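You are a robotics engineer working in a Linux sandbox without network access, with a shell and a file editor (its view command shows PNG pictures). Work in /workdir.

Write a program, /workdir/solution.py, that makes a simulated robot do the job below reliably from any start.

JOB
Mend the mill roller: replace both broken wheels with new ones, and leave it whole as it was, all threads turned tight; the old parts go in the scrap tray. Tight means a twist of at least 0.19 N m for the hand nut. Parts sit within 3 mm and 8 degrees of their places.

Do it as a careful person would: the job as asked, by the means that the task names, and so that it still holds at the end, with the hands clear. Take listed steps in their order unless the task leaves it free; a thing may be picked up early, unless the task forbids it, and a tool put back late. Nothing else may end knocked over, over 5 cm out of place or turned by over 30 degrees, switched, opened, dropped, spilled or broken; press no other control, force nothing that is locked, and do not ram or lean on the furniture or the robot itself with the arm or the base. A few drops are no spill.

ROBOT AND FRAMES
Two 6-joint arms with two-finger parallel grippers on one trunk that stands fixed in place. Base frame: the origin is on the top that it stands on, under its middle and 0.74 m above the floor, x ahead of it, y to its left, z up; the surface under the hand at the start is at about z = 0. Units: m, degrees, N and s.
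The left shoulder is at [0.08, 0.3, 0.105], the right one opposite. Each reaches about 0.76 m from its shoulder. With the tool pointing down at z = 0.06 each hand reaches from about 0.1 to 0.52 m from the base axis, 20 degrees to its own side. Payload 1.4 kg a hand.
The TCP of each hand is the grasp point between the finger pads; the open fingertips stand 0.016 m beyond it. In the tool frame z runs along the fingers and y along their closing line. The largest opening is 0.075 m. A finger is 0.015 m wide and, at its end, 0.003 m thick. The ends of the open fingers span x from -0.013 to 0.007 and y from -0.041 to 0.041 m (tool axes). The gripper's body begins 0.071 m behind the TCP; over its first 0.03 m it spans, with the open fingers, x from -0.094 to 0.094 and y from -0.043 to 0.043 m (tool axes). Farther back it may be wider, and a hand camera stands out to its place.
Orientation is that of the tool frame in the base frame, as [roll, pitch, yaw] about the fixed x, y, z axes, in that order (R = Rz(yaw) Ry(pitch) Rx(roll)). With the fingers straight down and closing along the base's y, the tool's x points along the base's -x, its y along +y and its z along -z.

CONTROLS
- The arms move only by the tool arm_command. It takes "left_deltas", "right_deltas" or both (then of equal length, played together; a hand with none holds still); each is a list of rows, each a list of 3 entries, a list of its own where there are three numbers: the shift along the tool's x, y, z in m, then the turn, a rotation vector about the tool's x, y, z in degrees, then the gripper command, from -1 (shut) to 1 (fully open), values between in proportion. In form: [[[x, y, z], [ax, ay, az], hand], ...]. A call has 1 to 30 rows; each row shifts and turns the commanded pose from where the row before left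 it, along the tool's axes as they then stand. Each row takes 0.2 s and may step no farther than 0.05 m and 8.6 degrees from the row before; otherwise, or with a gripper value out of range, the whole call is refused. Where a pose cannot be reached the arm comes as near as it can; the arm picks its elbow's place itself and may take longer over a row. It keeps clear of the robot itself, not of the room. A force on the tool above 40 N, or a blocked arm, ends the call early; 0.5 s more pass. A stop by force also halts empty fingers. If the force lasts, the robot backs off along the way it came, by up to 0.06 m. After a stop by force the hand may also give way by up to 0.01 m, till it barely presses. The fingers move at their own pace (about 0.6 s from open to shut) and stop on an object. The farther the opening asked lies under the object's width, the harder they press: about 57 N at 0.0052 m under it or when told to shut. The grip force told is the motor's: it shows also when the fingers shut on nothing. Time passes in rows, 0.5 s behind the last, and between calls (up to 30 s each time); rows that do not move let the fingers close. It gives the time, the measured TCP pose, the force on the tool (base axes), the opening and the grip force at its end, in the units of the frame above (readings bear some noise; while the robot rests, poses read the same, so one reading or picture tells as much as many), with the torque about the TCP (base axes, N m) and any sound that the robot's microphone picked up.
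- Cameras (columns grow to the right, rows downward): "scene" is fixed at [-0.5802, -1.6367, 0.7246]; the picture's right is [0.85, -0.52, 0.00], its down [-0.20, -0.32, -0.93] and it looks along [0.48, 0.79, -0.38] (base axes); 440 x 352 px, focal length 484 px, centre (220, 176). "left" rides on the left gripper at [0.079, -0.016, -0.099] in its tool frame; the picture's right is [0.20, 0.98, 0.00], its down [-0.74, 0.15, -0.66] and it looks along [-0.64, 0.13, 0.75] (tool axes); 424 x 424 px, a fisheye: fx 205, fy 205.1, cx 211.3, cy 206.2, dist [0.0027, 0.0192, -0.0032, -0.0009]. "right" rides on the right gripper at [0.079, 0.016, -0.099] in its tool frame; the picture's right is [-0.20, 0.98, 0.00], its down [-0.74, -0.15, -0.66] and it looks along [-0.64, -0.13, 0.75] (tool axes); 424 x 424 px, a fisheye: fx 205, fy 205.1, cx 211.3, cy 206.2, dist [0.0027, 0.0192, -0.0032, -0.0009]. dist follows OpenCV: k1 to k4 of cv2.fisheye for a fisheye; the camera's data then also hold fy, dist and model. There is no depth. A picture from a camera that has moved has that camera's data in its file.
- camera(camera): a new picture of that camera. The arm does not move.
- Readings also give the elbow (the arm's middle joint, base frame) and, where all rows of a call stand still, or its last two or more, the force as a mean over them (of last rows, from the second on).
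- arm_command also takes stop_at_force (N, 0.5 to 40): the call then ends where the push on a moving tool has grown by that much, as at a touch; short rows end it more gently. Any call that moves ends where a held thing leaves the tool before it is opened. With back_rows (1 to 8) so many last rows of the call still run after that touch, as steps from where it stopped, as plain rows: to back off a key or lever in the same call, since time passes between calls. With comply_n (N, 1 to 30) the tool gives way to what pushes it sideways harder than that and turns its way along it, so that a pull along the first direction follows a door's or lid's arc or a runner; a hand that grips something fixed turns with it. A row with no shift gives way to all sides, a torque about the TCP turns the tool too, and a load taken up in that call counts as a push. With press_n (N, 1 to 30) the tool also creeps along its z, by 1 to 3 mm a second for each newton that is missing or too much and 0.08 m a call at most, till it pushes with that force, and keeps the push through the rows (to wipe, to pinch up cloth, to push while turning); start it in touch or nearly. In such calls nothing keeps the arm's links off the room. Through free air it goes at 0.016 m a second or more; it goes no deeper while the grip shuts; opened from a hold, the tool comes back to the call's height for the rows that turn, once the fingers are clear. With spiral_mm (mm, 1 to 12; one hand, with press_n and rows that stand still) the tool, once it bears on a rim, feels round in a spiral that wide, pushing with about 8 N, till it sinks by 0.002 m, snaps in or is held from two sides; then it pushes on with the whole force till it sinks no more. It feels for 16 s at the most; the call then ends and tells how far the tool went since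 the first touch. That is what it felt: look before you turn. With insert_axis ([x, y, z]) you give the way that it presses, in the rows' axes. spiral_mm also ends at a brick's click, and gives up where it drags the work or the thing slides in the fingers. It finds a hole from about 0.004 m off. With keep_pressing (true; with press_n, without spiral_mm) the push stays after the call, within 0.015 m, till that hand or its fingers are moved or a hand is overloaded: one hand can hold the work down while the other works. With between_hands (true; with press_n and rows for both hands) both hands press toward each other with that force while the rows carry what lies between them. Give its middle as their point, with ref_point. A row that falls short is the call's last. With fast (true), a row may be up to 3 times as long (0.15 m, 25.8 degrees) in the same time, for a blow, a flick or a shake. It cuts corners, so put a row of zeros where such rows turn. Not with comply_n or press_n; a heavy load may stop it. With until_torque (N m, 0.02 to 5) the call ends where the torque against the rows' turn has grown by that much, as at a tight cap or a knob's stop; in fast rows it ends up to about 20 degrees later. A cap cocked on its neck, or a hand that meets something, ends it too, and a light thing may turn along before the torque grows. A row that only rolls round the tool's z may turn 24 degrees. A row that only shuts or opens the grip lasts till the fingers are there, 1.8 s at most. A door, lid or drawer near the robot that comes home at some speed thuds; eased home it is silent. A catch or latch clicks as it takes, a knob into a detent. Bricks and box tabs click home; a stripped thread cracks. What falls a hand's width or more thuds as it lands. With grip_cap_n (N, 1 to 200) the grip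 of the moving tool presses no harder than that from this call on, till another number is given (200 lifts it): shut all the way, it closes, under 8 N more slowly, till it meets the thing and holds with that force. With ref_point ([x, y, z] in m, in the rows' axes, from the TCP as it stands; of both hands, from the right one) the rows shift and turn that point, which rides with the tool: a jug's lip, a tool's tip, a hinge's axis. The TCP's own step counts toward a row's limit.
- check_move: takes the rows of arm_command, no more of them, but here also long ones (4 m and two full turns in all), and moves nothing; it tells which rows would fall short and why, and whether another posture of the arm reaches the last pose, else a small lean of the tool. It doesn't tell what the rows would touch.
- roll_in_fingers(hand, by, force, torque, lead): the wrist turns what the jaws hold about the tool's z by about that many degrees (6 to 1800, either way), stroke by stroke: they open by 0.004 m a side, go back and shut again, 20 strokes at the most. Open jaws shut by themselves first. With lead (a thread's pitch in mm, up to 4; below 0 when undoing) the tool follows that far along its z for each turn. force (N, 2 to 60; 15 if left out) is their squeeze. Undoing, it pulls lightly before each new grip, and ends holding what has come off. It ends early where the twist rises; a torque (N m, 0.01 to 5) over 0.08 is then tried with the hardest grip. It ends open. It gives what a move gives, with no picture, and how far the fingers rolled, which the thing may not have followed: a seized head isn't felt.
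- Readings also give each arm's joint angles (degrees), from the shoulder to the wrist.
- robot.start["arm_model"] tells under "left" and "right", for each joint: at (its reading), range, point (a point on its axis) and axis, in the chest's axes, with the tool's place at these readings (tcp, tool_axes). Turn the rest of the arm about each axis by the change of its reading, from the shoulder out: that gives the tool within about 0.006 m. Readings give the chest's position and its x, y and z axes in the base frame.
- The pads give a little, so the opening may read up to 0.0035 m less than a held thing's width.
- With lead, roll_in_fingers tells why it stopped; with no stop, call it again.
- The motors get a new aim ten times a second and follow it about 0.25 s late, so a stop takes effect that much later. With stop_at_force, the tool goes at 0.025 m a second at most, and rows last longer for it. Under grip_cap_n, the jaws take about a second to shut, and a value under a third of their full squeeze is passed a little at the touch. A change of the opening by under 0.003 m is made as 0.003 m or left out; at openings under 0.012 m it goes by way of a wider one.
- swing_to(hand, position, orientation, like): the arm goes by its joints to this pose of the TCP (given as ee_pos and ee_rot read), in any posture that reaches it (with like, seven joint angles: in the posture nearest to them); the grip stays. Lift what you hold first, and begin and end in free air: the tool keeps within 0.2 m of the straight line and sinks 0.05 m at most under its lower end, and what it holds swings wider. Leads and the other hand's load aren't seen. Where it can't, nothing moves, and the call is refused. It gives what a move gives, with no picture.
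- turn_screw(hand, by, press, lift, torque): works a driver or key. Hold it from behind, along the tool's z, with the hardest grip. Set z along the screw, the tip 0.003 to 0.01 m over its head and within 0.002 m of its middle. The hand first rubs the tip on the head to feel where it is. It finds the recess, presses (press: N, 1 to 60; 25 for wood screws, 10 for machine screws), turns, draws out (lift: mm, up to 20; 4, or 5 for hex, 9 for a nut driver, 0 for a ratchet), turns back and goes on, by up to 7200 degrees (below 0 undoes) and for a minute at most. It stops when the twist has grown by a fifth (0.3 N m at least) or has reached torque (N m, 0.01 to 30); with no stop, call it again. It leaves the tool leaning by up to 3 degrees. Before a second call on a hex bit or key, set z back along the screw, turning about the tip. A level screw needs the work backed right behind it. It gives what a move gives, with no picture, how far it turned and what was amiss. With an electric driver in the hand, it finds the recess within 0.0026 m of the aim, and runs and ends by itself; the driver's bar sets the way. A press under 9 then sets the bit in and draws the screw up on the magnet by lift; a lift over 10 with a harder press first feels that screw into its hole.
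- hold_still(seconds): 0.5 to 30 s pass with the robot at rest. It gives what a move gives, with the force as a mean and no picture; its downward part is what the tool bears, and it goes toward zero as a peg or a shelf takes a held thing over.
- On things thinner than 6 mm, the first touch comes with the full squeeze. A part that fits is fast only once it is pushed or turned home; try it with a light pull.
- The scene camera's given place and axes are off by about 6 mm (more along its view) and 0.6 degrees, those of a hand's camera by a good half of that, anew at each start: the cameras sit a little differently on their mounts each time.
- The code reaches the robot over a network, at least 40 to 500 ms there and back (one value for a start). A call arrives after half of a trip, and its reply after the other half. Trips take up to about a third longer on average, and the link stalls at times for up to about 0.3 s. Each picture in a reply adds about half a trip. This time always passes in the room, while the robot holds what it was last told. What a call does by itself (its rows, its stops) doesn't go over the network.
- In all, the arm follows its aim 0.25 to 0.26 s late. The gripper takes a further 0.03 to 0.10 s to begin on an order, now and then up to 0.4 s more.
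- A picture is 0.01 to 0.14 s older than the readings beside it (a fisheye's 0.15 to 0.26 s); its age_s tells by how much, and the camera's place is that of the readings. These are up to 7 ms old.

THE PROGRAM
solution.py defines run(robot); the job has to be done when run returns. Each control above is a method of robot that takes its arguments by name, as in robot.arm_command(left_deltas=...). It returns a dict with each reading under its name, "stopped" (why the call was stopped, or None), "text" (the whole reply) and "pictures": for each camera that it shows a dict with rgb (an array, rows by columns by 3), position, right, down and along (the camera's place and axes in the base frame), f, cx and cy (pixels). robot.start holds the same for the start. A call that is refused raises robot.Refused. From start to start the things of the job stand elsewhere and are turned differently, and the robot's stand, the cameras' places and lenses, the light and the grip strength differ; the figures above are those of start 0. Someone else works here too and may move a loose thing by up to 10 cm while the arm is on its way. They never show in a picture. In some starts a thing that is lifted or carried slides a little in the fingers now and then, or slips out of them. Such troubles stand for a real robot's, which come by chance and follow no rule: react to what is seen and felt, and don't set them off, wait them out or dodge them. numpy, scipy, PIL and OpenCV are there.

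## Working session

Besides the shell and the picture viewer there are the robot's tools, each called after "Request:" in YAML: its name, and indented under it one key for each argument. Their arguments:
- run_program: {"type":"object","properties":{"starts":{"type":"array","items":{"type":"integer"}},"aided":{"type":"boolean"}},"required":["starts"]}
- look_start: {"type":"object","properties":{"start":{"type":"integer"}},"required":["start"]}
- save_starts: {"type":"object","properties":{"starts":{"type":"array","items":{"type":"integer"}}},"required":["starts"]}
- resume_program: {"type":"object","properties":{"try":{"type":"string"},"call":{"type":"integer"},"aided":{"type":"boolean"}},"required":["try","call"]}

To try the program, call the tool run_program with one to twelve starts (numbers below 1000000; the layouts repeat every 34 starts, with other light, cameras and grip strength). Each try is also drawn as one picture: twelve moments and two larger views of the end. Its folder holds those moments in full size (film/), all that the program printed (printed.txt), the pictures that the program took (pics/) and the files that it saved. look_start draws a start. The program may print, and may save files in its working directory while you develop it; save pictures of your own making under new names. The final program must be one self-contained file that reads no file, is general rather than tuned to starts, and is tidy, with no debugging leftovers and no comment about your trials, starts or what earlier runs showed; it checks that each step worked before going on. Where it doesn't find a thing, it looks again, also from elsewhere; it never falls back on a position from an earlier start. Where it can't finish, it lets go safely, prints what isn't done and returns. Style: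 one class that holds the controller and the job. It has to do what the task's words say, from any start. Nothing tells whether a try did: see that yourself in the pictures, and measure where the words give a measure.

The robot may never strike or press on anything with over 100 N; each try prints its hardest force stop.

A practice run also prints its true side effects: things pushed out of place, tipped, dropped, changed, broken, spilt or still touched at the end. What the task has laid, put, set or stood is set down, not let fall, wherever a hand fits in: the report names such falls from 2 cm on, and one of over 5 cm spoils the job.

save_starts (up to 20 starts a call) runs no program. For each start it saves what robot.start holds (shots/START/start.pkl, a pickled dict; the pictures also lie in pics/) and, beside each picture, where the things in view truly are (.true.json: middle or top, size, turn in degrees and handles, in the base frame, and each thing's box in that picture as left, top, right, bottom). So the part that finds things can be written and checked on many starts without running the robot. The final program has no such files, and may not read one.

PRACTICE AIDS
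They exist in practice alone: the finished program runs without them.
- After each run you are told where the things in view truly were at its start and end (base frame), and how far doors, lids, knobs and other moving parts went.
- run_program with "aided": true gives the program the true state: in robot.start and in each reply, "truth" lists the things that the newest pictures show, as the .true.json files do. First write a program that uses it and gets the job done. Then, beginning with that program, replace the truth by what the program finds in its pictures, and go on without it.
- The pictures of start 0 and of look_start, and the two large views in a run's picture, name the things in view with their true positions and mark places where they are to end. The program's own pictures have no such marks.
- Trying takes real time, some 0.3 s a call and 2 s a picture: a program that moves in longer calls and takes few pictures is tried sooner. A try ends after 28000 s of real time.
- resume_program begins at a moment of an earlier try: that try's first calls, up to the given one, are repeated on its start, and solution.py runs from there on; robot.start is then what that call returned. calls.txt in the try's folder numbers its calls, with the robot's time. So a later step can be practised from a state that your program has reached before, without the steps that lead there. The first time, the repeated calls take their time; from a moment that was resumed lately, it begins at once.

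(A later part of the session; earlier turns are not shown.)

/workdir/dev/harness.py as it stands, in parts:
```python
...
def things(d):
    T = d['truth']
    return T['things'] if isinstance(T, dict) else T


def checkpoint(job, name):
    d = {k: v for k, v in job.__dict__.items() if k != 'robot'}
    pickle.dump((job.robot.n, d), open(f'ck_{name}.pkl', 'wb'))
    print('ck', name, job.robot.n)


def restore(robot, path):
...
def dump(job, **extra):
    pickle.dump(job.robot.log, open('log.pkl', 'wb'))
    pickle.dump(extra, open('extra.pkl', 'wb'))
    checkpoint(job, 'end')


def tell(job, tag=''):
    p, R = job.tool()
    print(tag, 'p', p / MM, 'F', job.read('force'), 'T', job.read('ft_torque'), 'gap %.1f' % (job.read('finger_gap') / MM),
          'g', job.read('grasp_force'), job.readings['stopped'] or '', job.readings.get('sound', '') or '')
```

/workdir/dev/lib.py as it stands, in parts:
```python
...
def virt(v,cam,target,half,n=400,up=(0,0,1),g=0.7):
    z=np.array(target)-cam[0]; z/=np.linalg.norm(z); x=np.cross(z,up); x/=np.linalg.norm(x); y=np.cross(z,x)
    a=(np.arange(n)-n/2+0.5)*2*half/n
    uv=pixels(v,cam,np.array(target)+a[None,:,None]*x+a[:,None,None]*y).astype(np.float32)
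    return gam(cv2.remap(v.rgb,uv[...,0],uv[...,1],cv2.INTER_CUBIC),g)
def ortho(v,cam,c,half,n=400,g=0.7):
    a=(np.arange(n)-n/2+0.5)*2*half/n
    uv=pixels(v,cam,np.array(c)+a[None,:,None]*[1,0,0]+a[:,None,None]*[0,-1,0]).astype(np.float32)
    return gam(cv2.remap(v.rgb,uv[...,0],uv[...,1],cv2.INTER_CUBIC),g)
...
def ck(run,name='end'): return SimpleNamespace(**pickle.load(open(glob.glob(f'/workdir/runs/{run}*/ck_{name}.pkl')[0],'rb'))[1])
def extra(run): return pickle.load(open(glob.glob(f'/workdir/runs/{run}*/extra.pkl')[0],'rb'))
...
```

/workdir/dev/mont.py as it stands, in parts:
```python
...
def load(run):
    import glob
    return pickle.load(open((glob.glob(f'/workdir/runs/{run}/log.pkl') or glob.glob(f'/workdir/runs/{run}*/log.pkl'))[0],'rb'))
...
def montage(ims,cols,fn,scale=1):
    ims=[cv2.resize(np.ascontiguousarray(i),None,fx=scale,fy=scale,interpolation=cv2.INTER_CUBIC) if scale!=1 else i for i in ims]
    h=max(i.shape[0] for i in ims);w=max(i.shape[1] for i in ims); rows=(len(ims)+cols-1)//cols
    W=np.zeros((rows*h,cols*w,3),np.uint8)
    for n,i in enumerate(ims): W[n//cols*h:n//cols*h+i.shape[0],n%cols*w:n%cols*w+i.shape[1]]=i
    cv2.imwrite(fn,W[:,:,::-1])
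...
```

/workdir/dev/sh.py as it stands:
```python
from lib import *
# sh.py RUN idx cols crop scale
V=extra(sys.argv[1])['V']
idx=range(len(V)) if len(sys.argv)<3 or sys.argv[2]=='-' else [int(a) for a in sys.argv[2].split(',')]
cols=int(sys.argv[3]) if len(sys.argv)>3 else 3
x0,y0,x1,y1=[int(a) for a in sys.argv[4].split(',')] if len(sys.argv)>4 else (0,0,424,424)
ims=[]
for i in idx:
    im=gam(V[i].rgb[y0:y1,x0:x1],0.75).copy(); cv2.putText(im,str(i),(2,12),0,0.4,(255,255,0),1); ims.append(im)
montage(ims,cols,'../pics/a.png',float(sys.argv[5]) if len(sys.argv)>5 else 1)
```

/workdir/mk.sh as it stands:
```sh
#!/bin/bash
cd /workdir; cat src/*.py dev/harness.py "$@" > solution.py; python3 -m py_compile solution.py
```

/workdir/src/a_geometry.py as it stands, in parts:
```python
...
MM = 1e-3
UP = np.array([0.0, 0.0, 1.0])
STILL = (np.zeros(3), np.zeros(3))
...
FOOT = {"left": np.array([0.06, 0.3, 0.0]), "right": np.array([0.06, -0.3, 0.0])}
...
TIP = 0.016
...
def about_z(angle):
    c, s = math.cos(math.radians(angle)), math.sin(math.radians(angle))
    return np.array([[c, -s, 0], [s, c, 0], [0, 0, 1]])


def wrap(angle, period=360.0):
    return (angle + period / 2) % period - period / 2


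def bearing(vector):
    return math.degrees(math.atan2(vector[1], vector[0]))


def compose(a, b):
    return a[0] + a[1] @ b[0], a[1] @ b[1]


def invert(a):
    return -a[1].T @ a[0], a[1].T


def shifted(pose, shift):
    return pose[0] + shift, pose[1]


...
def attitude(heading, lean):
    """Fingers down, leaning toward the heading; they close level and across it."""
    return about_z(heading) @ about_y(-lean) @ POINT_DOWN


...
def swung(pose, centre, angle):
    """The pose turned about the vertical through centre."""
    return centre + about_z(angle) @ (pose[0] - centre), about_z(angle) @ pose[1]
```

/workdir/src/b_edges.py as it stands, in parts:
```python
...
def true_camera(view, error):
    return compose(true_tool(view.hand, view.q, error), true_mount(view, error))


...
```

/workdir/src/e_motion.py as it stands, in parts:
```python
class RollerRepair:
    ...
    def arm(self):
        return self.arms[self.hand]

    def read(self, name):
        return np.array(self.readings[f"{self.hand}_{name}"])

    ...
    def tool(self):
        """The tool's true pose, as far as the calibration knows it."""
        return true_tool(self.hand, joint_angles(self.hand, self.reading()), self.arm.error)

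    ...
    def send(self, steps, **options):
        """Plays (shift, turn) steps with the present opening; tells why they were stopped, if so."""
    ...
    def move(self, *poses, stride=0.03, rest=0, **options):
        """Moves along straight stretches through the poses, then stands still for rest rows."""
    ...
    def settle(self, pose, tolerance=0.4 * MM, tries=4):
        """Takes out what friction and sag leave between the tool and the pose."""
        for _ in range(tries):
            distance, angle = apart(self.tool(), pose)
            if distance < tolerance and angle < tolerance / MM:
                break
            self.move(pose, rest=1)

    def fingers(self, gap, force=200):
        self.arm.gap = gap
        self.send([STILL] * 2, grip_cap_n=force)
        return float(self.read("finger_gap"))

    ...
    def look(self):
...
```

View /workdir/runs/009_start1/film.png

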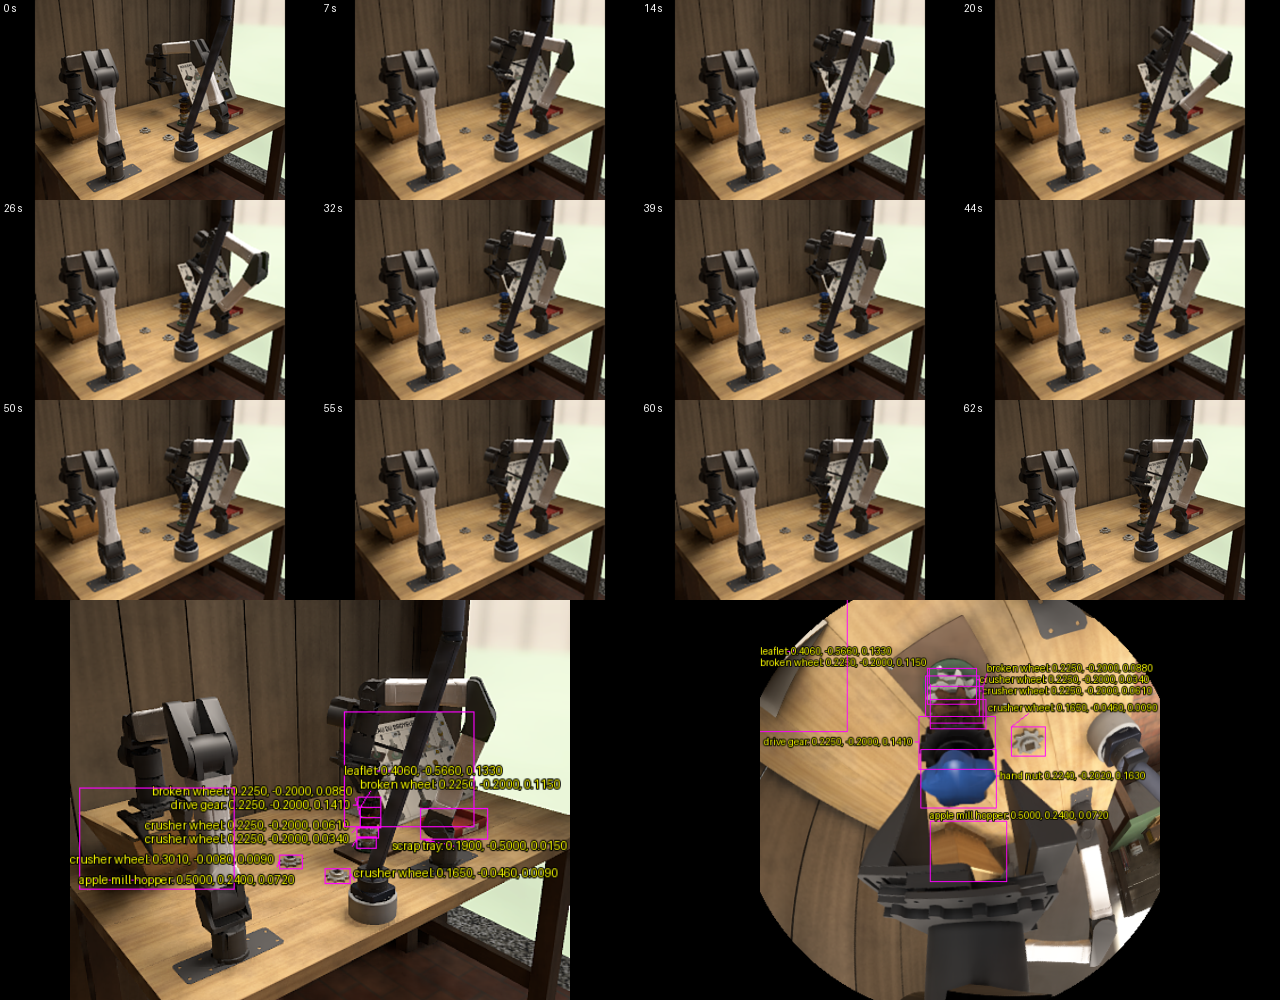

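```bash
cd /workdir && cat > dev/x4.py <<'E'
def grasp(c,z,heading,lean):
    R=attitude(heading,lean); return np.r_[c[:2],z]-R@[0,0,TIP],R
def press(job,n,rows=8,**k):
    ax=job.tool()[1].T@-UP
    job.send([STILL]*rows,press_n=n,insert_axis=ax.tolist(),**k)
def run(robot):
    job=restore(robot,'/workdir/runs/009_start1/ck_end.pkl'); V=[]; job.readings=robot.start; job.arm.gap=0; job.robot.n=252
    def see(t): v=job.look(); v.tag=t; v.tool=job.tool(); V.append(v)
    def polar(az,r,z=0): return FOOT['right']+about_z(az)@[r,0,z]
    try:
        S=job.S; az=job.az
        t=job.tool(); job.move(shifted(t,0.02*UP),rest=2); see('nut up')
        job.move((S[0]+[0,0,0.215],attitude(az,20)),rest=2); see('nut high')
        def park(c,zgrip,name,floor=0):
            a=bearing(c-FOOT['right']); g=grasp(c,zgrip+floor,a,15)
            job.move((np.r_[g[0][:2],0.21],attitude(a,20)),shifted(g,0.05*UP),shifted(g,0.006*UP),rest=2); tell(job,name); print('  want',g[0]/MM); see(name+' over table')
            press(job,4); tell(job,'  pressed'); print('  ',job.readings['text'].split('chest axes')[1][50:400])
            job.fingers(float(job.read('finger_gap'))+0.014); tell(job,'  open'); see(name+' laid')
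            job.move(shifted(job.tool(),0.035*UP),rest=2); see(name+' laid 35')
            job.fingers(0.075); job.move(shifted(g,0.09*UP),rest=2); see(name+' laid 90')
            job.move((np.r_[g[0][:2],0.21],attitude(a,20)))
        def take(z,width,name):
            g=grasp(S[0],z,az,15); top=shifted(g,(0.2-g[0][2])*UP)
            job.move(top,rest=2); job.settle(top); see(name+' on stack')
            for a in (-45,45): job.move(swung((top[0],attitude(az,20)),S[0],a),rest=2); see(name+' on stack side')
            job.move(top); job.fingers(min(0.075,width+0.02)); job.move(g,stride=0.015,rest=1); job.settle(g); see(name+' ready')
            job.fingers(0,40); tell(job,name+' shut'); see(name+' held')
            t=job.tool()
            while job.tool()[0][2]<0.172+(t[0][2]-z)+0.01:
                job.move(shifted(job.tool(),0.02*UP),stride=0.01,rest=2); tell(job,'  up')
            see(name+' lifted')
        park(polar(-12,0.22),0.005,'nut'); checkpoint(job,'nut')
        take(0.137,0.056,'gear'); park(polar(-10,0.30),0.004,'gear'); checkpoint(job,'gear')
        take(0.127,0.03,'sp1'); park(polar(8,0.30),0.004,'sp1'); checkpoint(job,'sp1')
        take(0.1175,0.031,'bw1'); park(np.array([0.19,-0.535,0]),0.0115,'bw1',0.004); checkpoint(job,'bw1')
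        take(0.1005,0.03,'sp2'); park(polar(50,0.28),0.004,'sp2'); checkpoint(job,'sp2')
        take(0.091,0.031,'bw2'); park(np.array([0.19,-0.465,0]),0.0115,'bw2',0.004); checkpoint(job,'bw2')
        for z,a,l in ((0.2,0,15),(0.2,-45,20),(0.2,45,20),(0.18,0,15),(0.15,0,15),(0.2,0,15)):
            job.move(swung((S[0]+[0,0,z],attitude(az,l)),S[0],a),rest=2); see('shaft')
    finally:
        dump(job,V=V)
E
./mk.sh dev/x1.py dev/x4.py
```

```text
(no output)
```

Request:
resume_program:
  try: "010_start1"
  call: 252
  aided: true

```text
start 1: the program ran to its end; ended at 729 s after 207 calls; force stops 0; side effects: none; picture: runs/011_start1/film.png
truly, at the start (base frame, m): crusher wheel middle [0.225, -0.2, 0.034], turned -90.0 degrees; crusher wheel middle [0.225, -0.2, 0.061], turned -90.0 degrees; crusher wheel middle [0.165, -0.046, 0.009], turned 174.0 degrees; crusher wheel middle [0.301, -0.008, 0.009], turned 81.0 degrees; drive gear middle [0.225, -0.2, 0.141], turned -90.0 degrees; hand nut middle [0.223, -0.2, 0.163], turned -90.0 degrees; broken wheel middle [0.225, -0.2, 0.088], turned -90.0 degrees; broken wheel middle [0.225, -0.2, 0.115], turned -90.0 degrees; apple mill hopper middle [0.5, 0.24, 0.072], turned -82.0 degrees; leaflet middle [0.406, -0.566, 0.133], turned -86.0 degrees; scrap tray middle [0.19, -0.5, 0.015], turned -90.0 degrees
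truly, at the end (base frame, m): crusher wheel middle [0.225, -0.2, 0.035], turned -90.0 degrees; crusher wheel middle [0.225, -0.2, 0.061], turned -90.0 degrees; spacer middle [0.225, -0.2, 0.075], turned -90.0 degrees; crusher wheel middle [0.165, -0.046, 0.009], turned 174.0 degrees; spacer middle [0.239, -0.087, 0.005], turned -72.0 degrees; crusher wheel middle [0.301, -0.008, 0.009], turned 81.0 degrees; spacer middle [0.355, -0.259, 0.005], turned -113.0 degrees; drive gear middle [0.335, -0.351, 0.008], turned -120.0 degrees; hand nut middle [0.279, -0.345, 0.014], turned 170.0 degrees; broken wheel middle [0.19, -0.463, 0.013], turned -173.0 degrees; broken wheel middle [0.191, -0.536, 0.013], turned 178.0 degrees; apple mill hopper middle [0.5, 0.24, 0.072], turned -82.0 degrees; scrap tray middle [0.19, -0.5, 0.015], turned -90.0 degrees; leaflet middle [0.45, -0.571, 0.133], turned -96.0 degrees
0.01  0.04 -0.03] gap 30.5 g 32.5  
  up p [ 221.82 -202.59  153.06] F [-1.5 -1.1 -1.7] T [ 0.01 -0.01 -0.02] gap 30.5 g 32.8  
  up p [ 222.41 -202.09  173.21] F [-1.8 -0.9 -3.1] T [ 0.05 -0.01 -0.02] gap 30.5 g 33.7  
  up p [ 222.72 -201.58  193.22] F [1.5 0.4 0.6] T [0.   0.01 0.03] gap 30.5 g 33.3  
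  up p [ 222.62 -201.69  212.85] F [ 0.1 -0.5 -3.1] T [-0.01  0.    0.01] gap 30.5 g 32.8  
bw1 p [ 186.69 -532.69   39.18] F [-0.2  0.1  1.8] T [0.   0.02 0.02] gap 30.5 g 32.8  
  want [ 188.   -531.38   30.95]
  pressed p [ 187.18 -532.58   31.  ] F [-0.4 -1.7  7.3] T [-0.06  0.08  0.  ] gap 30.5 g 33.3  
   001, 1.0]]
  open p [ 187.27 -532.68   31.39] F [ 1.2 -0.7  0. ] T [-0.02  0.01  0.01] gap 44.5 g 0.0  
ck bw1 373
sp2 shut p [ 221.39 -202.55  115.31] F [-0.2 -0.1 -0.4] T [-0.01  0.02 -0.02] gap 28.6 g 33.4  
  up p [ 221.45 -202.46  135.16] F [-0.2 -0.6 -0.6] T [-0.01 -0.02  0.02] gap 28.6 g 32.9  
  up p [ 222.34 -202.76  155.48] F [-1.3 -0.1 -2.2] T [ 0.02 -0.07  0.01] gap 28.6 g 32.8  
  up p [ 221.83 -202.38  175.23] F [-1.7 -0.9 -2. ] T [ 0.04 -0.01 -0.01] gap 28.6 g 32.8  
  up p [ 222.52 -202.59  194.73] F [-1.5 -1.  -2.6] T [ 0.01 -0.01  0.  ] gap 28.6 g 33.3  
  up p [ 221.12 -202.78  214.78] F [-0.8 -1.  -2.3] T [0.05 0.01 0.01] gap 28.6 g 32.6  
sp2 p [236.46 -90.84  27.25] F [-0.4  0.2  0. ] T [-0.02  0.03  0.  ] gap 28.6 g 32.8  
  want [237.32 -88.68  19.45]
  pressed p [236.25 -91.15  18.19] F [-1.5 -1.3  2.5] T [ 0.01 -0.01  0.01] gap 28.6 g 32.8  
   0]]
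  open p [236.27 -91.45  17.61] F [-1.  -1.3  0.8] T [ 0.02 -0.01  0.01] gap 42.5 g 0.1  
ck sp2 410
bw2 shut p [ 221.46 -201.68  106.19] F [-0.7 -1.1  0.3] T [0.02 0.01 0.01] gap 30.5 g 33.0  
  up p [ 221.91 -201.32  124.91] F [-1.6 -1.9 -1.9] T [ 0.06 -0.01  0.03] gap 30.5 g 32.9  
  up p [ 221.69 -201.51  145.  ] F [-1.2 -0.6 -3.2] T [-0.02 -0.01  0.01] gap 30.5 g 32.8  
  up p [ 222.77 -201.62  164.53] F [-1.9 -0.2 -2.5] T [-0.04  0.01 -0.03] gap 30.5 g 33.1  
  up p [ 222.86 -202.12  184.22] F [-1.9  0.4 -2.1] T [ 0.   -0.03 -0.03] gap 30.5 g 33.3  
  up p [ 222.66 -202.9   204.95] F [-2.3 -1.1 -2.7] T [-0.01 -0.02  0.  ] gap 30.5 g 33.3  
bw2 p [ 185.9  -461.01   37.49] F [-0.6 -0.5  0.5] T [0.05 0.05 0.02] gap 30.5 g 33.0  
  want [ 187.44 -461.75   30.95]
  pressed p [ 185.86 -461.42   31.26] F [-0.5  0.7  3.3] T [-0.01 -0.02 -0.01] gap 30.5 g 32.9  
   0]]
  open p [ 185.56 -461.72   31.65] F [ 0.1 -0.4  0.1] T [-0.01  0.02 -0.01] gap 44.5 g 0.2  
ck bw2 447
ck end 459
```

```bash
cd /workdir/dev && grep -v '  up ' ../runs/011_start1/printed.txt | head -32; python3 - <<'E'
from lib import *
V=extra('011')['V']; print([(i,v.tag) for i,v in enumerate(V)])
E
python3 sh.py 011 0,2,3,5,6,9,11,12,13,15,16,19 4 0,0,424,424 0.85
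```

```text
nut p [ 271.81 -344.83   27.95] F [0.  0.7 1.4] T [0.02 0.06 0.01] gap 45.0 g 27.8  
  want [ 271.14 -344.88   20.45]
  pressed p [ 271.67 -345.11   19.58] F [-0.5  0.6  1.9] T [ 0.01  0.09 -0.05] gap 45.0 g 27.1  
   0]]
  open p [ 272.17 -344.82   19.4 ] F [-2.5  0.5 -0.2] T [0.02 0.02 0.01] gap 59.0 g 0.0  
ck nut 267
gear shut p [ 221.83 -202.79  152.07] F [-0.7 -0.1 -0.7] T [0.02 0.02 0.  ] gap 55.2 g 32.5  
gear p [ 355.18 -353.94   29.74] F [ 0.2 -0.8  7. ] T [ 0.01  0.12 -0.05] gap 55.1 g 32.0  
  want [ 351.36 -351.38   19.45]
  pressed p [ 355.27 -354.04   29.74] F [-1.2  0.9  6.6] T [-0.01  0.08 -0.04] gap 55.1 g 32.5  
   01, 0.0001, 1.0]]
  open p [ 355.36 -354.53   30.52] F [ 0.6  0.5 -0.2] T [ 0.01 -0.02  0.  ] gap 69.1 g 0.1  
ck gear 302
sp1 shut p [ 222.18 -202.85  142.51] F [-0.9  0.8 -0.1] T [-0.02 -0.02 -0.03] gap 28.6 g 32.7  
sp1 p [ 351.13 -260.21   26.68] F [ 0.1 -0.9  1.2] T [-0.01 -0.02  0.03] gap 28.6 g 32.8  
  want [ 352.98 -258.82   19.45]
  pressed p [ 350.37 -260.43   18.11] F [-3.  -0.6  5.6] T [-0.03 -0.06 -0.01] gap 28.6 g 33.2  
   01, 0.0001, 1.0]]
  open p [ 350.56 -260.72   18.6 ] F [-0.1  0.  -0.1] T [ 0.01  0.   -0.02] gap 42.5 g 0.0  
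ck sp1 337
bw1 shut p [ 221.35 -202.18  133.66] F [1.3 2.  1.1] T [ 0.01  0.04 -0.03] gap 30.5 g 32.5  
bw1 p [ 186.69 -532.69   39.18] F [-0.2  0.1  1.8] T [0.   0.02 0.02] gap 30.5 g 32.8  
  want [ 188.   -531.38   30.95]
  pressed p [ 187.18 -532.58   31.  ] F [-0.4 -1.7  7.3] T [-0.06  0.08  0.  ] gap 30.5 g 33.3  
   001, 1.0]]
  open p [ 187.27 -532.68   31.39] F [ 1.2 -0.7  0. ] T [-0.02  0.01  0.01] gap 44.5 g 0.0  
ck bw1 373
sp2 shut p [ 221.39 -202.55  115.31] F [-0.2 -0.1 -0.4] T [-0.01  0.02 -0.02] gap 28.6 g 33.4  
sp2 p [236.46 -90.84  27.25] F [-0.4  0.2  0. ] T [-0.02  0.03  0.  ] gap 28.6 g 32.8  
  want [237.32 -88.68  19.45]
  pressed p [236.25 -91.15  18.19] F [-1.5 -1.3  2.5] T [ 0.01 -0.01  0.01] gap 28.6 g 32.8  
   0]]
[(0, 'nut up'), (1, 'nut high'), (2, 'nut over table'), (3, 'nut laid'), (4, 'nut laid 35'), (5, 'nut laid 90'), (6, 'gear on stack'), (7, 'gear on stack side'), (8, 'gear on stack side'), (9, 'gear ready'), (10, 'gear held'), (11, 'gear lifted'), (12, 'gear over table'), (13, 'gear laid'), (14, 'gear laid 35'), (15, 'gear laid 90'), (16, 'sp1 on stack'), (17, 'sp1 on stack side'), (18, 'sp1 on stack side'), (19, 'sp1 ready'), (20, 'sp1 held'), (21, 'sp1 lifted'), (22, 'sp1 over table'), (23, 'sp1 laid'), (24, 'sp1 laid 35'), (25, 'sp1 laid 90'), (26, 'bw1 on stack'), (27, 'bw1 on stack side'), (28, 'bw1 on stack side'), (29, 'bw1 ready'), (30, 'bw1 held'), (31, 'bw1 lifted'), (32, 'bw1 over table'), (33, 'bw1 laid'), (34, 'bw1 laid 35'), (35, 'bw1 laid 90'), (36, 'sp2 on stack'), (37, 'sp2 on stack side'), (38, 'sp2 on stack side'), (39, 'sp2 ready'), (40, 'sp2 held'), (41, 'sp2 lifted'), (42, 'sp2 over table'), (43, 'sp2 laid'), (44, 'sp2 laid 35'), (45, 'sp2 laid 90'), (46, 'bw2 on stack'), (47, 'bw2 on stack side'), (48, 'bw2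 on stack side'), (49, 'bw2 ready'), (50, 'bw2 held'), (51, 'bw2 lifted'), (52, 'bw2 over table'), (53, 'bw2 laid'), (54, 'bw2 laid 35'), (55, 'bw2 laid 90'), (56, 'shaft'), (57, 'shaft'), (58, 'shaft'), (59, 'shaft'), (60, 'shaft'), (61, 'shaft')]
```

View /workdir/pics/a.png

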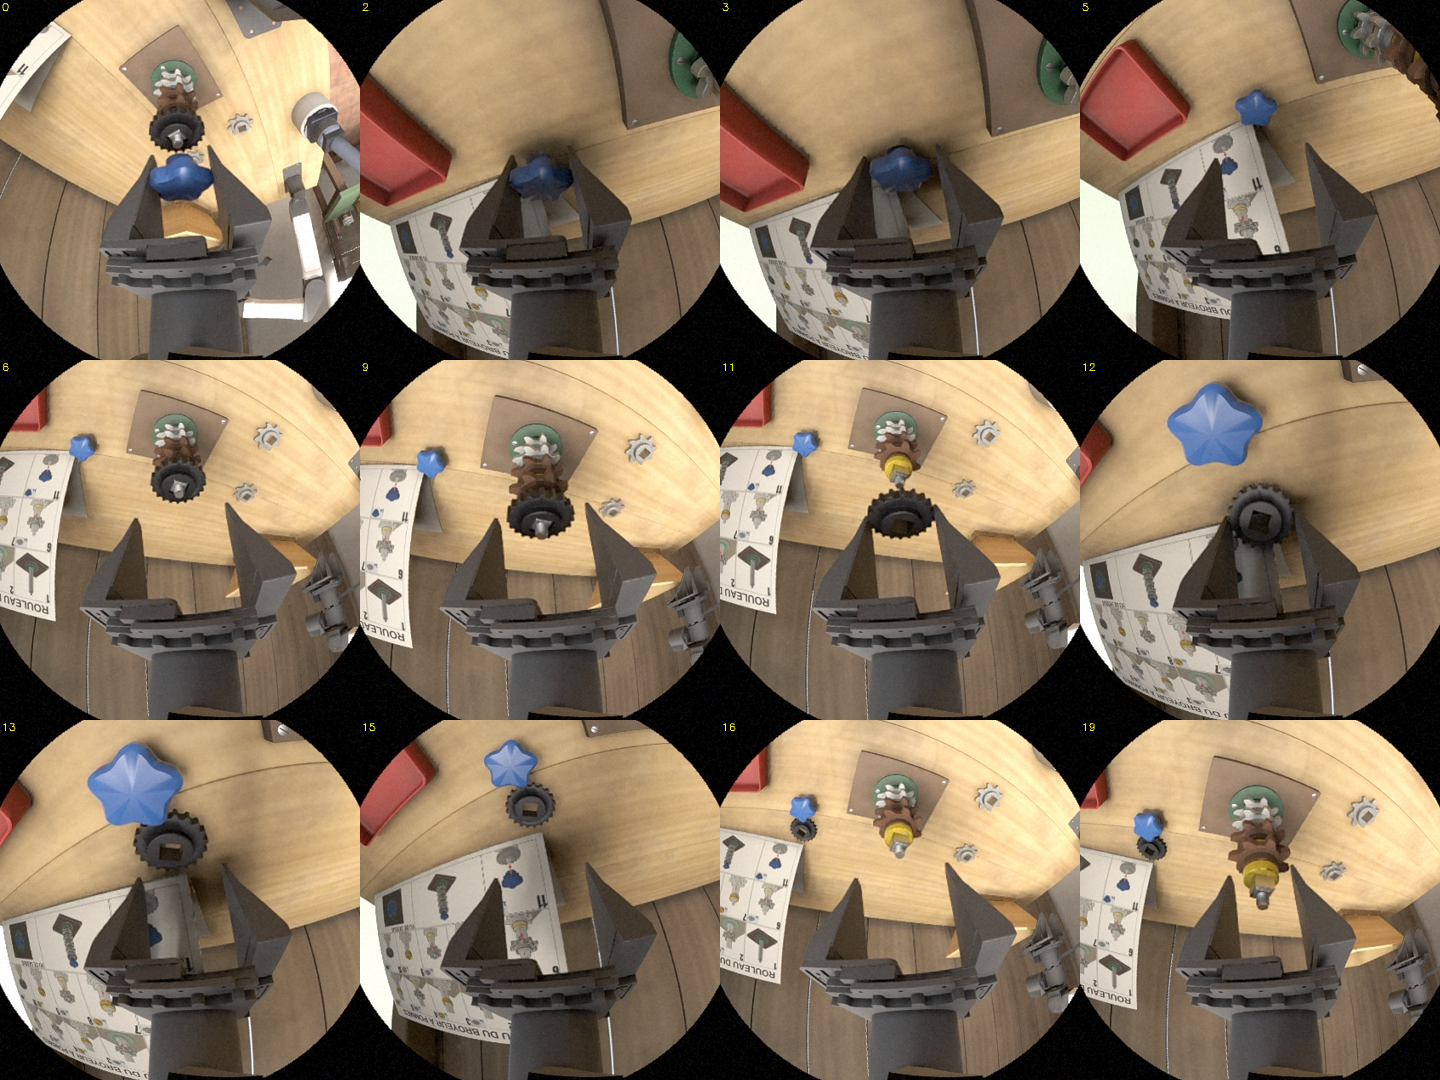

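```bash
cd /workdir/dev && cat > p1.py <<'E'
from lib import *
V=extra('011')['V']; J=ck('011'); e=J.arms['right'].error; S=J.S
ims=[]
for i,z in ((11,None),(21,None),(31,None),(0,None),(10,None),(20,None),(30,None),(59,0.14),(60,0.12),(57,0.13),(19,0.14),(9,0.15)):
    v=V[i]; cam=true_camera(v,e); t=v.tool[0]+v.tool[1]@[0,0,0.016] if z is None else S[0]+z*UP
    ims.append(virt(v,cam,t,0.04,350))
montage(ims,4,'../pics/a.png')
E
python3 p1.py
```

```text
(no output)
```

View /workdir/pics/a.png

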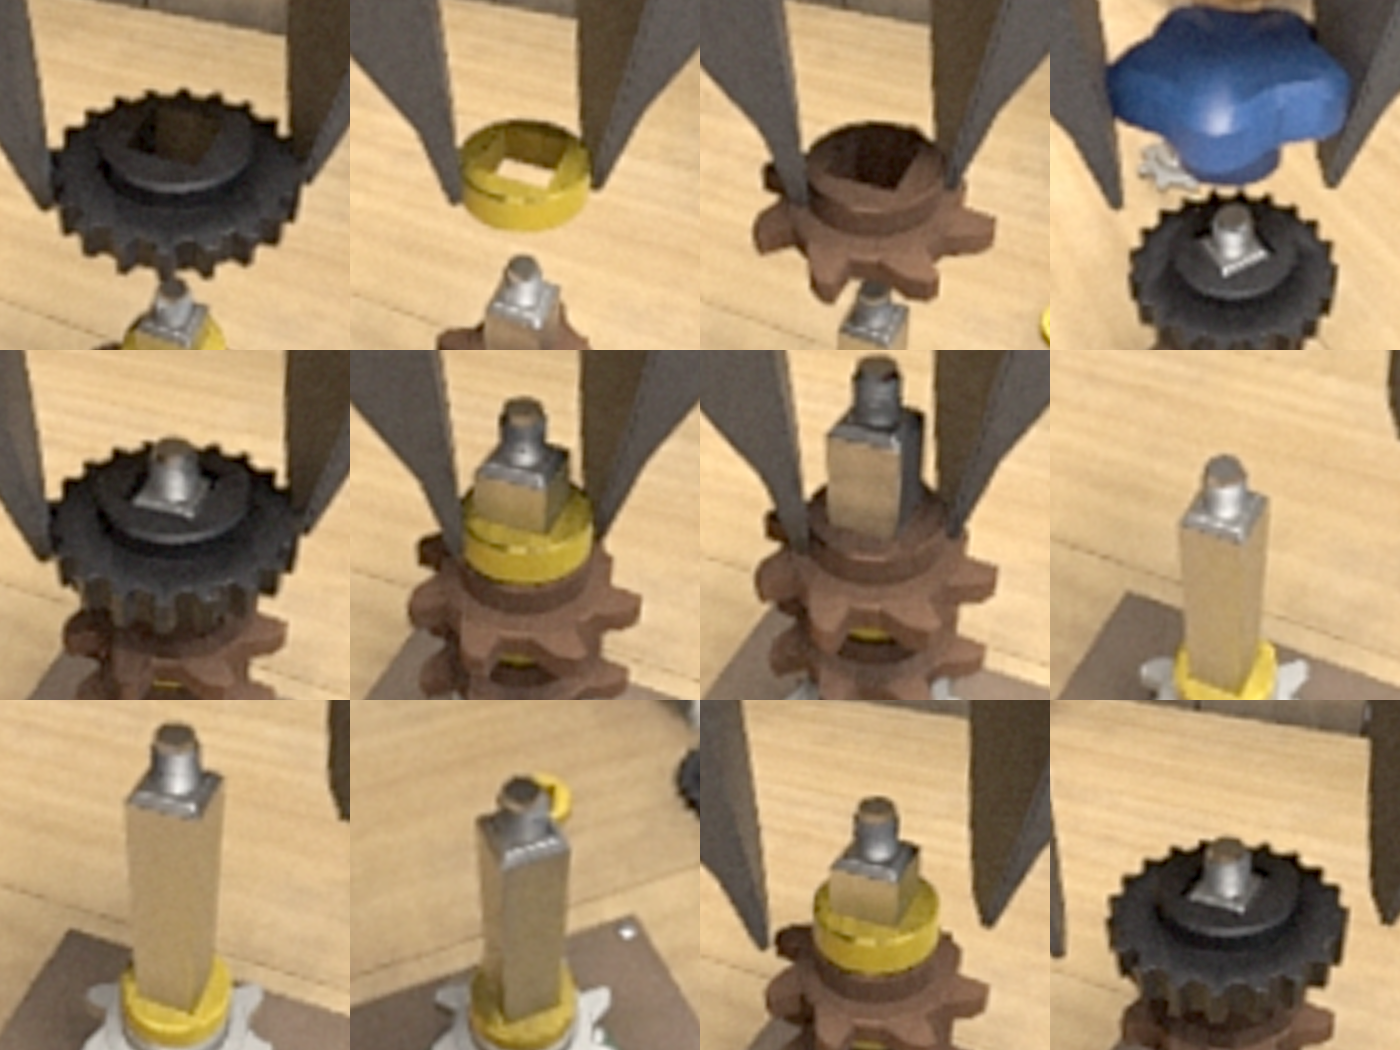

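```bash
cd /workdir/dev && cat > p2.py <<'E'
from lib import *
V=extra('011')['V']; J=ck('011'); e=J.arms['right'].error; S=J.S
ims=[]
def o(i,c,yaw):
    v=V[i]; cam=compose(invert((np.array(c),about_z(yaw))),true_camera(v,e)); im=ortho(v,cam,[0,0,0],0.035,455).copy()
    for r in (15,21,29): 
        for a in range(0,360,5): cv2.circle(im,(int(227+6.5*r*np.cos(np.radians(a))),int(227+6.5*r*np.sin(np.radians(a)))),1,(0,255,255),-1)
    ims.append(im)
o(34,[0.191,-0.536,0.012],178);o(54,[0.19,-0.463,0.012],-173);o(42,[0.165,-0.046,0.008],174)
o(44,[0.165,-0.046,0.008],174);o(13,[0.335,-0.351,0.010],-120);o(24,[0.355,-0.259,0.010],-113)
montage(ims,3,'../pics/a.png')
E
python3 p2.py
```

```text
(no output)
```

View /workdir/pics/a.png

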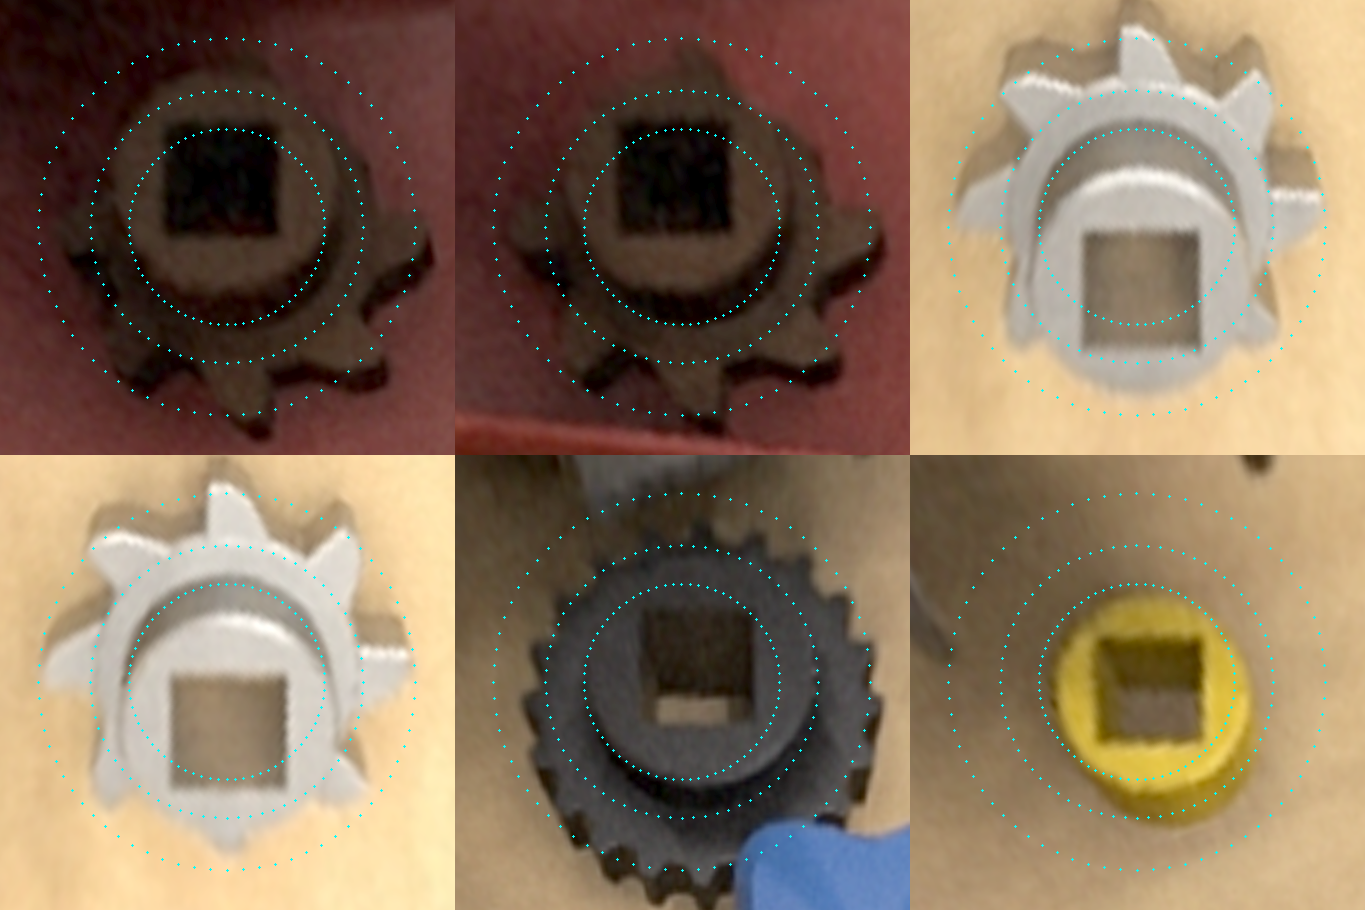

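```bash
cd /workdir && cat > dev/x5.py <<'E'
def grasp(c,z,heading,lean):
    R=attitude(heading,lean); return np.r_[c[:2],z]-R@[0,0,TIP],R
def press(job,n,rows=8,**k):
    ax=job.tool()[1].T@-UP
    job.send([STILL]*rows,press_n=n,insert_axis=ax.tolist(),**k)
def run(robot):
    job=restore(robot,'/workdir/runs/011_start1/ck_end.pkl'); V=[]
    def see(t): v=job.look(); v.tag=t; v.tool=job.tool(); V.append(v)
    try:
        S=job.S; az=job.az
        def mount(c,yaw,zg,seat,name,width,off=(0,0,0)):
            a=bearing(c-FOOT['right']); hd=a+wrap(yaw+(az+90)-a,90); g=grasp(c,zg,hd,15)
            job.fingers(0.075)
            job.move((np.r_[g[0][:2],0.2],attitude(a,20)),rest=2); see(name+' 200')
            for z,r in ((0.1,0),(0.05,40),(0.05,-40),(0.05,0),(0.025,0)):
                job.move(swung(shifted(g,z*UP),c,r),rest=2); see(name+' near')
            job.fingers(min(0.075,width+0.016)); job.move(g,rest=1); job.settle(g); see(name+' ready')
            job.fingers(0,40); tell(job,name+' shut'); see(name+' held')
            job.move(shifted(g,0.05*UP),rest=2); see(name+' up')
            t=swung(shifted(grasp(S[0],0.168+zg,az,15),MM*np.r_[off[:2],0]),S[0],off[2])
            job.move(shifted(g,0.18*UP),shifted(t,0.005*UP),rest=2); job.settle(t); see(name+' over')
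            t1=shifted(t,-0.016*UP); job.move(t1,rest=1,stride=0.01); job.settle(t1); see(name+' stud'); tell(job,' stud')
            for i in range(5):
                job.move(shifted(job.tool(),-0.002*UP),rest=2); tell(job,' step')
                if job.read('mean force')[2]>12: break
            see(name+' in')
            if job.read('mean force')[2]>8:
                press(job,8,4,spiral_mm=3); tell(job,' spiral'); print(job.readings['text'][-300:]); see(name+' spiral')
            goal=t[0][2]-0.168+seat+0.004
            while job.tool()[0][2]>goal+0.001:
                job.move(shifted(job.tool(),-min(0.02,job.tool()[0][2]-goal)*UP),rest=2,stride=0.01); tell(job,' down')
                if job.read('mean force')[2]>15: break
            press(job,4); tell(job,' seated %.1f'%((goal-0.004)/MM)); see(name+' seated')
            job.fingers(float(job.read('finger_gap'))+0.014); job.move(shifted(job.tool(),(0.205-job.tool()[0][2])*UP),rest=2); see(name+' done')
            checkpoint(job,name)
        mount(np.array([0.165,-0.046,0]),174,0.0115,0.080,'w1',0.031)
        mount(np.array([0.239,-0.087,0]),-72,0.004,0.0965,'s1',0.03,(1.5,0,0))
        mount(np.array([0.301,-0.008,0]),81,0.0115,0.1065,'w2',0.031,(0,0,5))
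    finally:
        dump(job,V=V)
E
./mk.sh dev/x1.py dev/x5.py
```

```text
(no output)
```

Request:
resume_program:
  try: "011_start1"
  call: 459
  aided: true

```text
start 1: the program crashed; ended at 792 s after 38 calls; force stops 1, the hardest at 55 N; side effects: none; picture: runs/012_start1/film.png
truly, at the start (base frame, m): crusher wheel middle [0.225, -0.2, 0.034], turned -90.0 degrees; crusher wheel middle [0.225, -0.2, 0.061], turned -90.0 degrees; crusher wheel middle [0.165, -0.046, 0.009], turned 174.0 degrees; crusher wheel middle [0.301, -0.008, 0.009], turned 81.0 degrees; drive gear middle [0.225, -0.2, 0.141], turned -90.0 degrees; hand nut middle [0.223, -0.2, 0.163], turned -90.0 degrees; broken wheel middle [0.225, -0.2, 0.088], turned -90.0 degrees; broken wheel middle [0.225, -0.2, 0.115], turned -90.0 degrees; apple mill hopper middle [0.5, 0.24, 0.072], turned -82.0 degrees; leaflet middle [0.406, -0.566, 0.133], turned -86.0 degrees; scrap tray middle [0.19, -0.5, 0.015], turned -90.0 degrees
truly, at the end (base frame, m): crusher wheel middle [0.225, -0.2, 0.035], turned -90.0 degrees; crusher wheel middle [0.225, -0.2, 0.061], turned -90.0 degrees; spacer middle [0.225, -0.2, 0.075], turned -90.0 degrees; crusher wheel middle [0.083, -0.079, 0.009], turned 171.0 degrees; spacer middle [0.239, -0.087, 0.005], turned -72.0 degrees; crusher wheel middle [0.301, -0.008, 0.009], turned 81.0 degrees; spacer middle [0.355, -0.259, 0.005], turned -113.0 degrees; drive gear middle [0.335, -0.351, 0.008], turned -120.0 degrees; hand nut middle [0.279, -0.345, 0.014], turned 170.0 degrees; broken wheel middle [0.19, -0.463, 0.013], turned -173.0 degrees; broken wheel middle [0.191, -0.536, 0.013], turned 178.0 degrees; apple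 mill hopper middle [0.5, 0.24, 0.072], turned -82.0 degrees; scrap tray middle [0.19, -0.5, 0.015], turned -90.0 degrees; leaflet middle [0.45, -0.571, 0.133], turned -96.0 degrees
w1 shut p [161.21 -46.17  27.78] F [0.4 0.4 0.3] T [ 0.04 -0.03  0.01] gap 0.0 g 9.7  
 stud p [ 221.66 -202.1   179.07] F [1.1 1.5 1.8] T [0.   0.   0.01] gap 0.0 g 9.7  
 step p [ 221.05 -202.14  176.15] F [1.  0.6 1.7] T [-0.04  0.05 -0.02] gap 0.0 g 10.0  
 step p [ 221.15 -202.05  175.44] F [ 1.  -1.1  7.3] T [-0.02  0.   -0.01] gap 0.0 g 9.9  
 step p [ 221.22 -202.47  174.92] F [-0.9 -1.4 15.3] T [ 0.    0.06 -0.01] gap 0.0 g 10.1  
 spiral p [ 220.93 -202.8   175.22] F [-0.2 -0.6  7.4] T [0.01 0.06 0.05] gap 0.0 g 9.8  
5, 76.0, 88.6, -1.2]
right_elbow: [-0.0061, -0.338, 0.351]
right joints allow a turn about the tool's z of: [130.0, -130.0]
the right tool went since the first touch: [-0.0001, -0.0003, 0.0]
chest position: [-0.0, 0.0001, 0.1049]
chest axes: [[1.0, 0.0, 0.0001], [0.0, 1.0, 0.0], [-0.0001, 0.0, 1.0]]
 down p [ 220.63 -202.9   173.11] F [-3.2 -1.  10.4] T [-0.05 -0.06  0.02] gap 0.0 g 0.0 stopped in row 3 (right hand): the force on the tool passed its limit at 55 N (the readings are from after the stop); the commanded pose is now the measured one 
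ck end 497
Traceback (most recent call last):
  File "solution.py", line 627, in run
    mount(np.array([0.165,-0.046,0]),174,0.0115,0.080,'w1',0.031)
    ~~~~~^^^^^^^^^^^^^^^^^^^^^^^^^^^^^^^^^^^^^^^^^^^^^^^^^^^^^^^^
  File "solution.py", line 623, in mount
    if job.read('mean force')[2]>15: break
       ~~~~~~~~^^^^^^^^^^^^^^
  File "solution.py", line 439, in read
    return np.array(self.readings[f"{self.hand}_{name}"])
                    ~~~~~~~~~~~~~^^^^^^^^^^^^^^^^^^^^^^^
KeyError: 'right_mean force'
```

```bash
cd /workdir/dev && python3 - <<'E'
from lib import *
for d in load('012')[1:16]:
    if 'truth' in d: print(d['n'],d['call'][0],[(np.array(t['centre'])*1e3).round().tolist() for t in things(d) if t['name']=='crusher wheel' and t['centre'][2]<0.02] if (things:=truth) else '')
E
python3 sh.py 012 0,1,2,3,4,5 3 0,0,424,424 0.8
```

```text
460 arm_command [[165.0, -46.0, 9.0], [301.0, -8.0, 9.0]]
461 arm_command [[165.0, -46.0, 9.0], [301.0, -8.0, 9.0]]
462 camera [[165.0, -46.0, 9.0], [301.0, -8.0, 9.0]]
463 arm_command [[165.0, -46.0, 9.0], [301.0, -8.0, 9.0]]
464 camera [[165.0, -46.0, 9.0], [301.0, -8.0, 9.0]]
465 arm_command [[83.0, -79.0, 9.0], [301.0, -8.0, 9.0]]
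466 camera [[83.0, -79.0, 9.0], [301.0, -8.0, 9.0]]
467 arm_command [[83.0, -79.0, 9.0], [301.0, -8.0, 9.0]]
468 camera [[83.0, -79.0, 9.0], [301.0, -8.0, 9.0]]
469 arm_command [[83.0, -79.0, 9.0], [301.0, -8.0, 9.0]]
470 camera [[83.0, -79.0, 9.0], [301.0, -8.0, 9.0]]
471 arm_command [[83.0, -79.0, 9.0], [301.0, -8.0, 9.0]]
472 camera [[83.0, -79.0, 9.0], [301.0, -8.0, 9.0]]
473 arm_command [[83.0, -79.0, 9.0], [301.0, -8.0, 9.0]]
474 arm_command [[83.0, -79.0, 9.0], [301.0, -8.0, 9.0]]
```

View /workdir/pics/a.png

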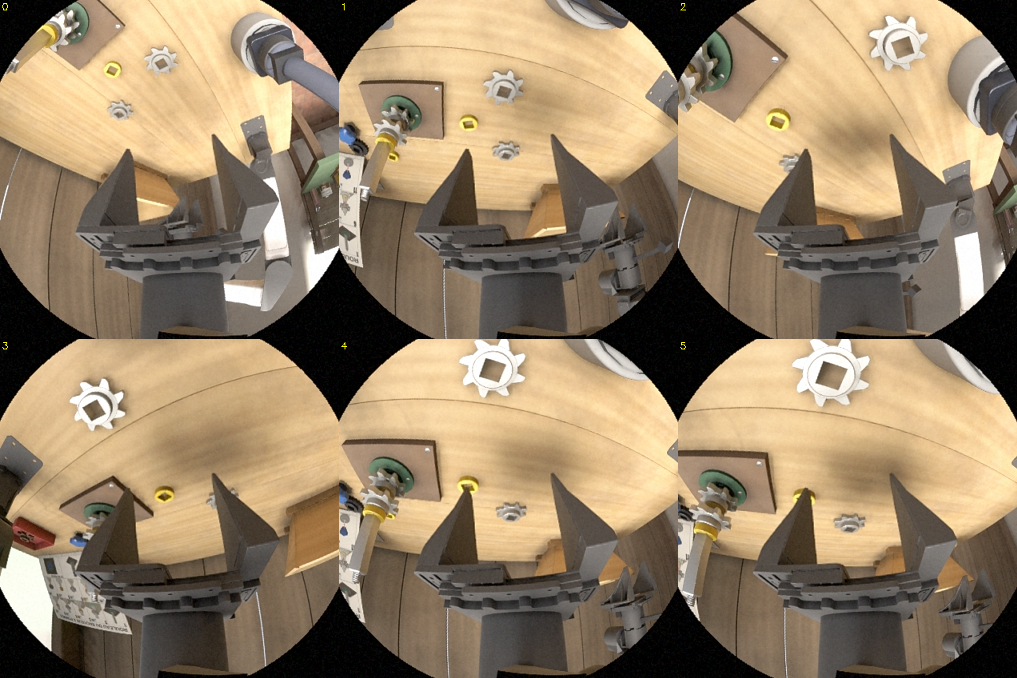

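```bash
cd /workdir && python3 - <<'E'
s=open('dev/x5.py').read()
s=s.replace("job=restore(robot,'/workdir/runs/011_start1/ck_end.pkl'); V=[]","job=restore(robot,'/workdir/runs/011_start1/ck_end.pkl'); V=[]; job.readings=robot.start; job.robot.n=471; job.arm.gap=0.075")
s=s.replace("off=(0,0,0)):","off=(0,0,0),bias=0):").replace("hd=a+wrap(yaw+(az+90)-a,90)","hd=a+bias+wrap(yaw+(az+90)-a-bias,90)")
s=s.replace("job.move((np.r_[g[0][:2],0.2],attitude(a,20)),rest=2); see(name+' 200')","job.move(shifted(job.tool(),(0.19-job.tool()[0][2])*UP),(np.r_[g[0][:2],0.19],attitude(a+bias/2,20)),rest=2); see(name+' 200')")
s=s.replace("((0.1,0),(0.05,40),(0.05,-40),(0.05,0),(0.025,0))","((0.1,0),(0.05,0),(0.025,0))")
s=s.replace("see(name+' held')\n","see(name+' held')\n            if job.read('finger_gap')<0.02: raise RuntimeError('empty')\n")
s=s.replace("mount(np.array([0.165,-0.046,0]),174,0.0115,0.080,'w1',0.031)","mount(np.array([0.083,-0.079,0]),171,0.0115,0.080,'w1',0.031,bias=-30)")
s=s.replace("job.move(shifted(g,0.18*UP),","job.move(shifted(g,0.13*UP),(np.r_[g[0][:2],0.2],attitude(a+bias/2,20)),")
open('dev/x5.py','w').write(s)
E
./mk.sh dev/x1.py dev/x5.py
```

```text
(no output)
```

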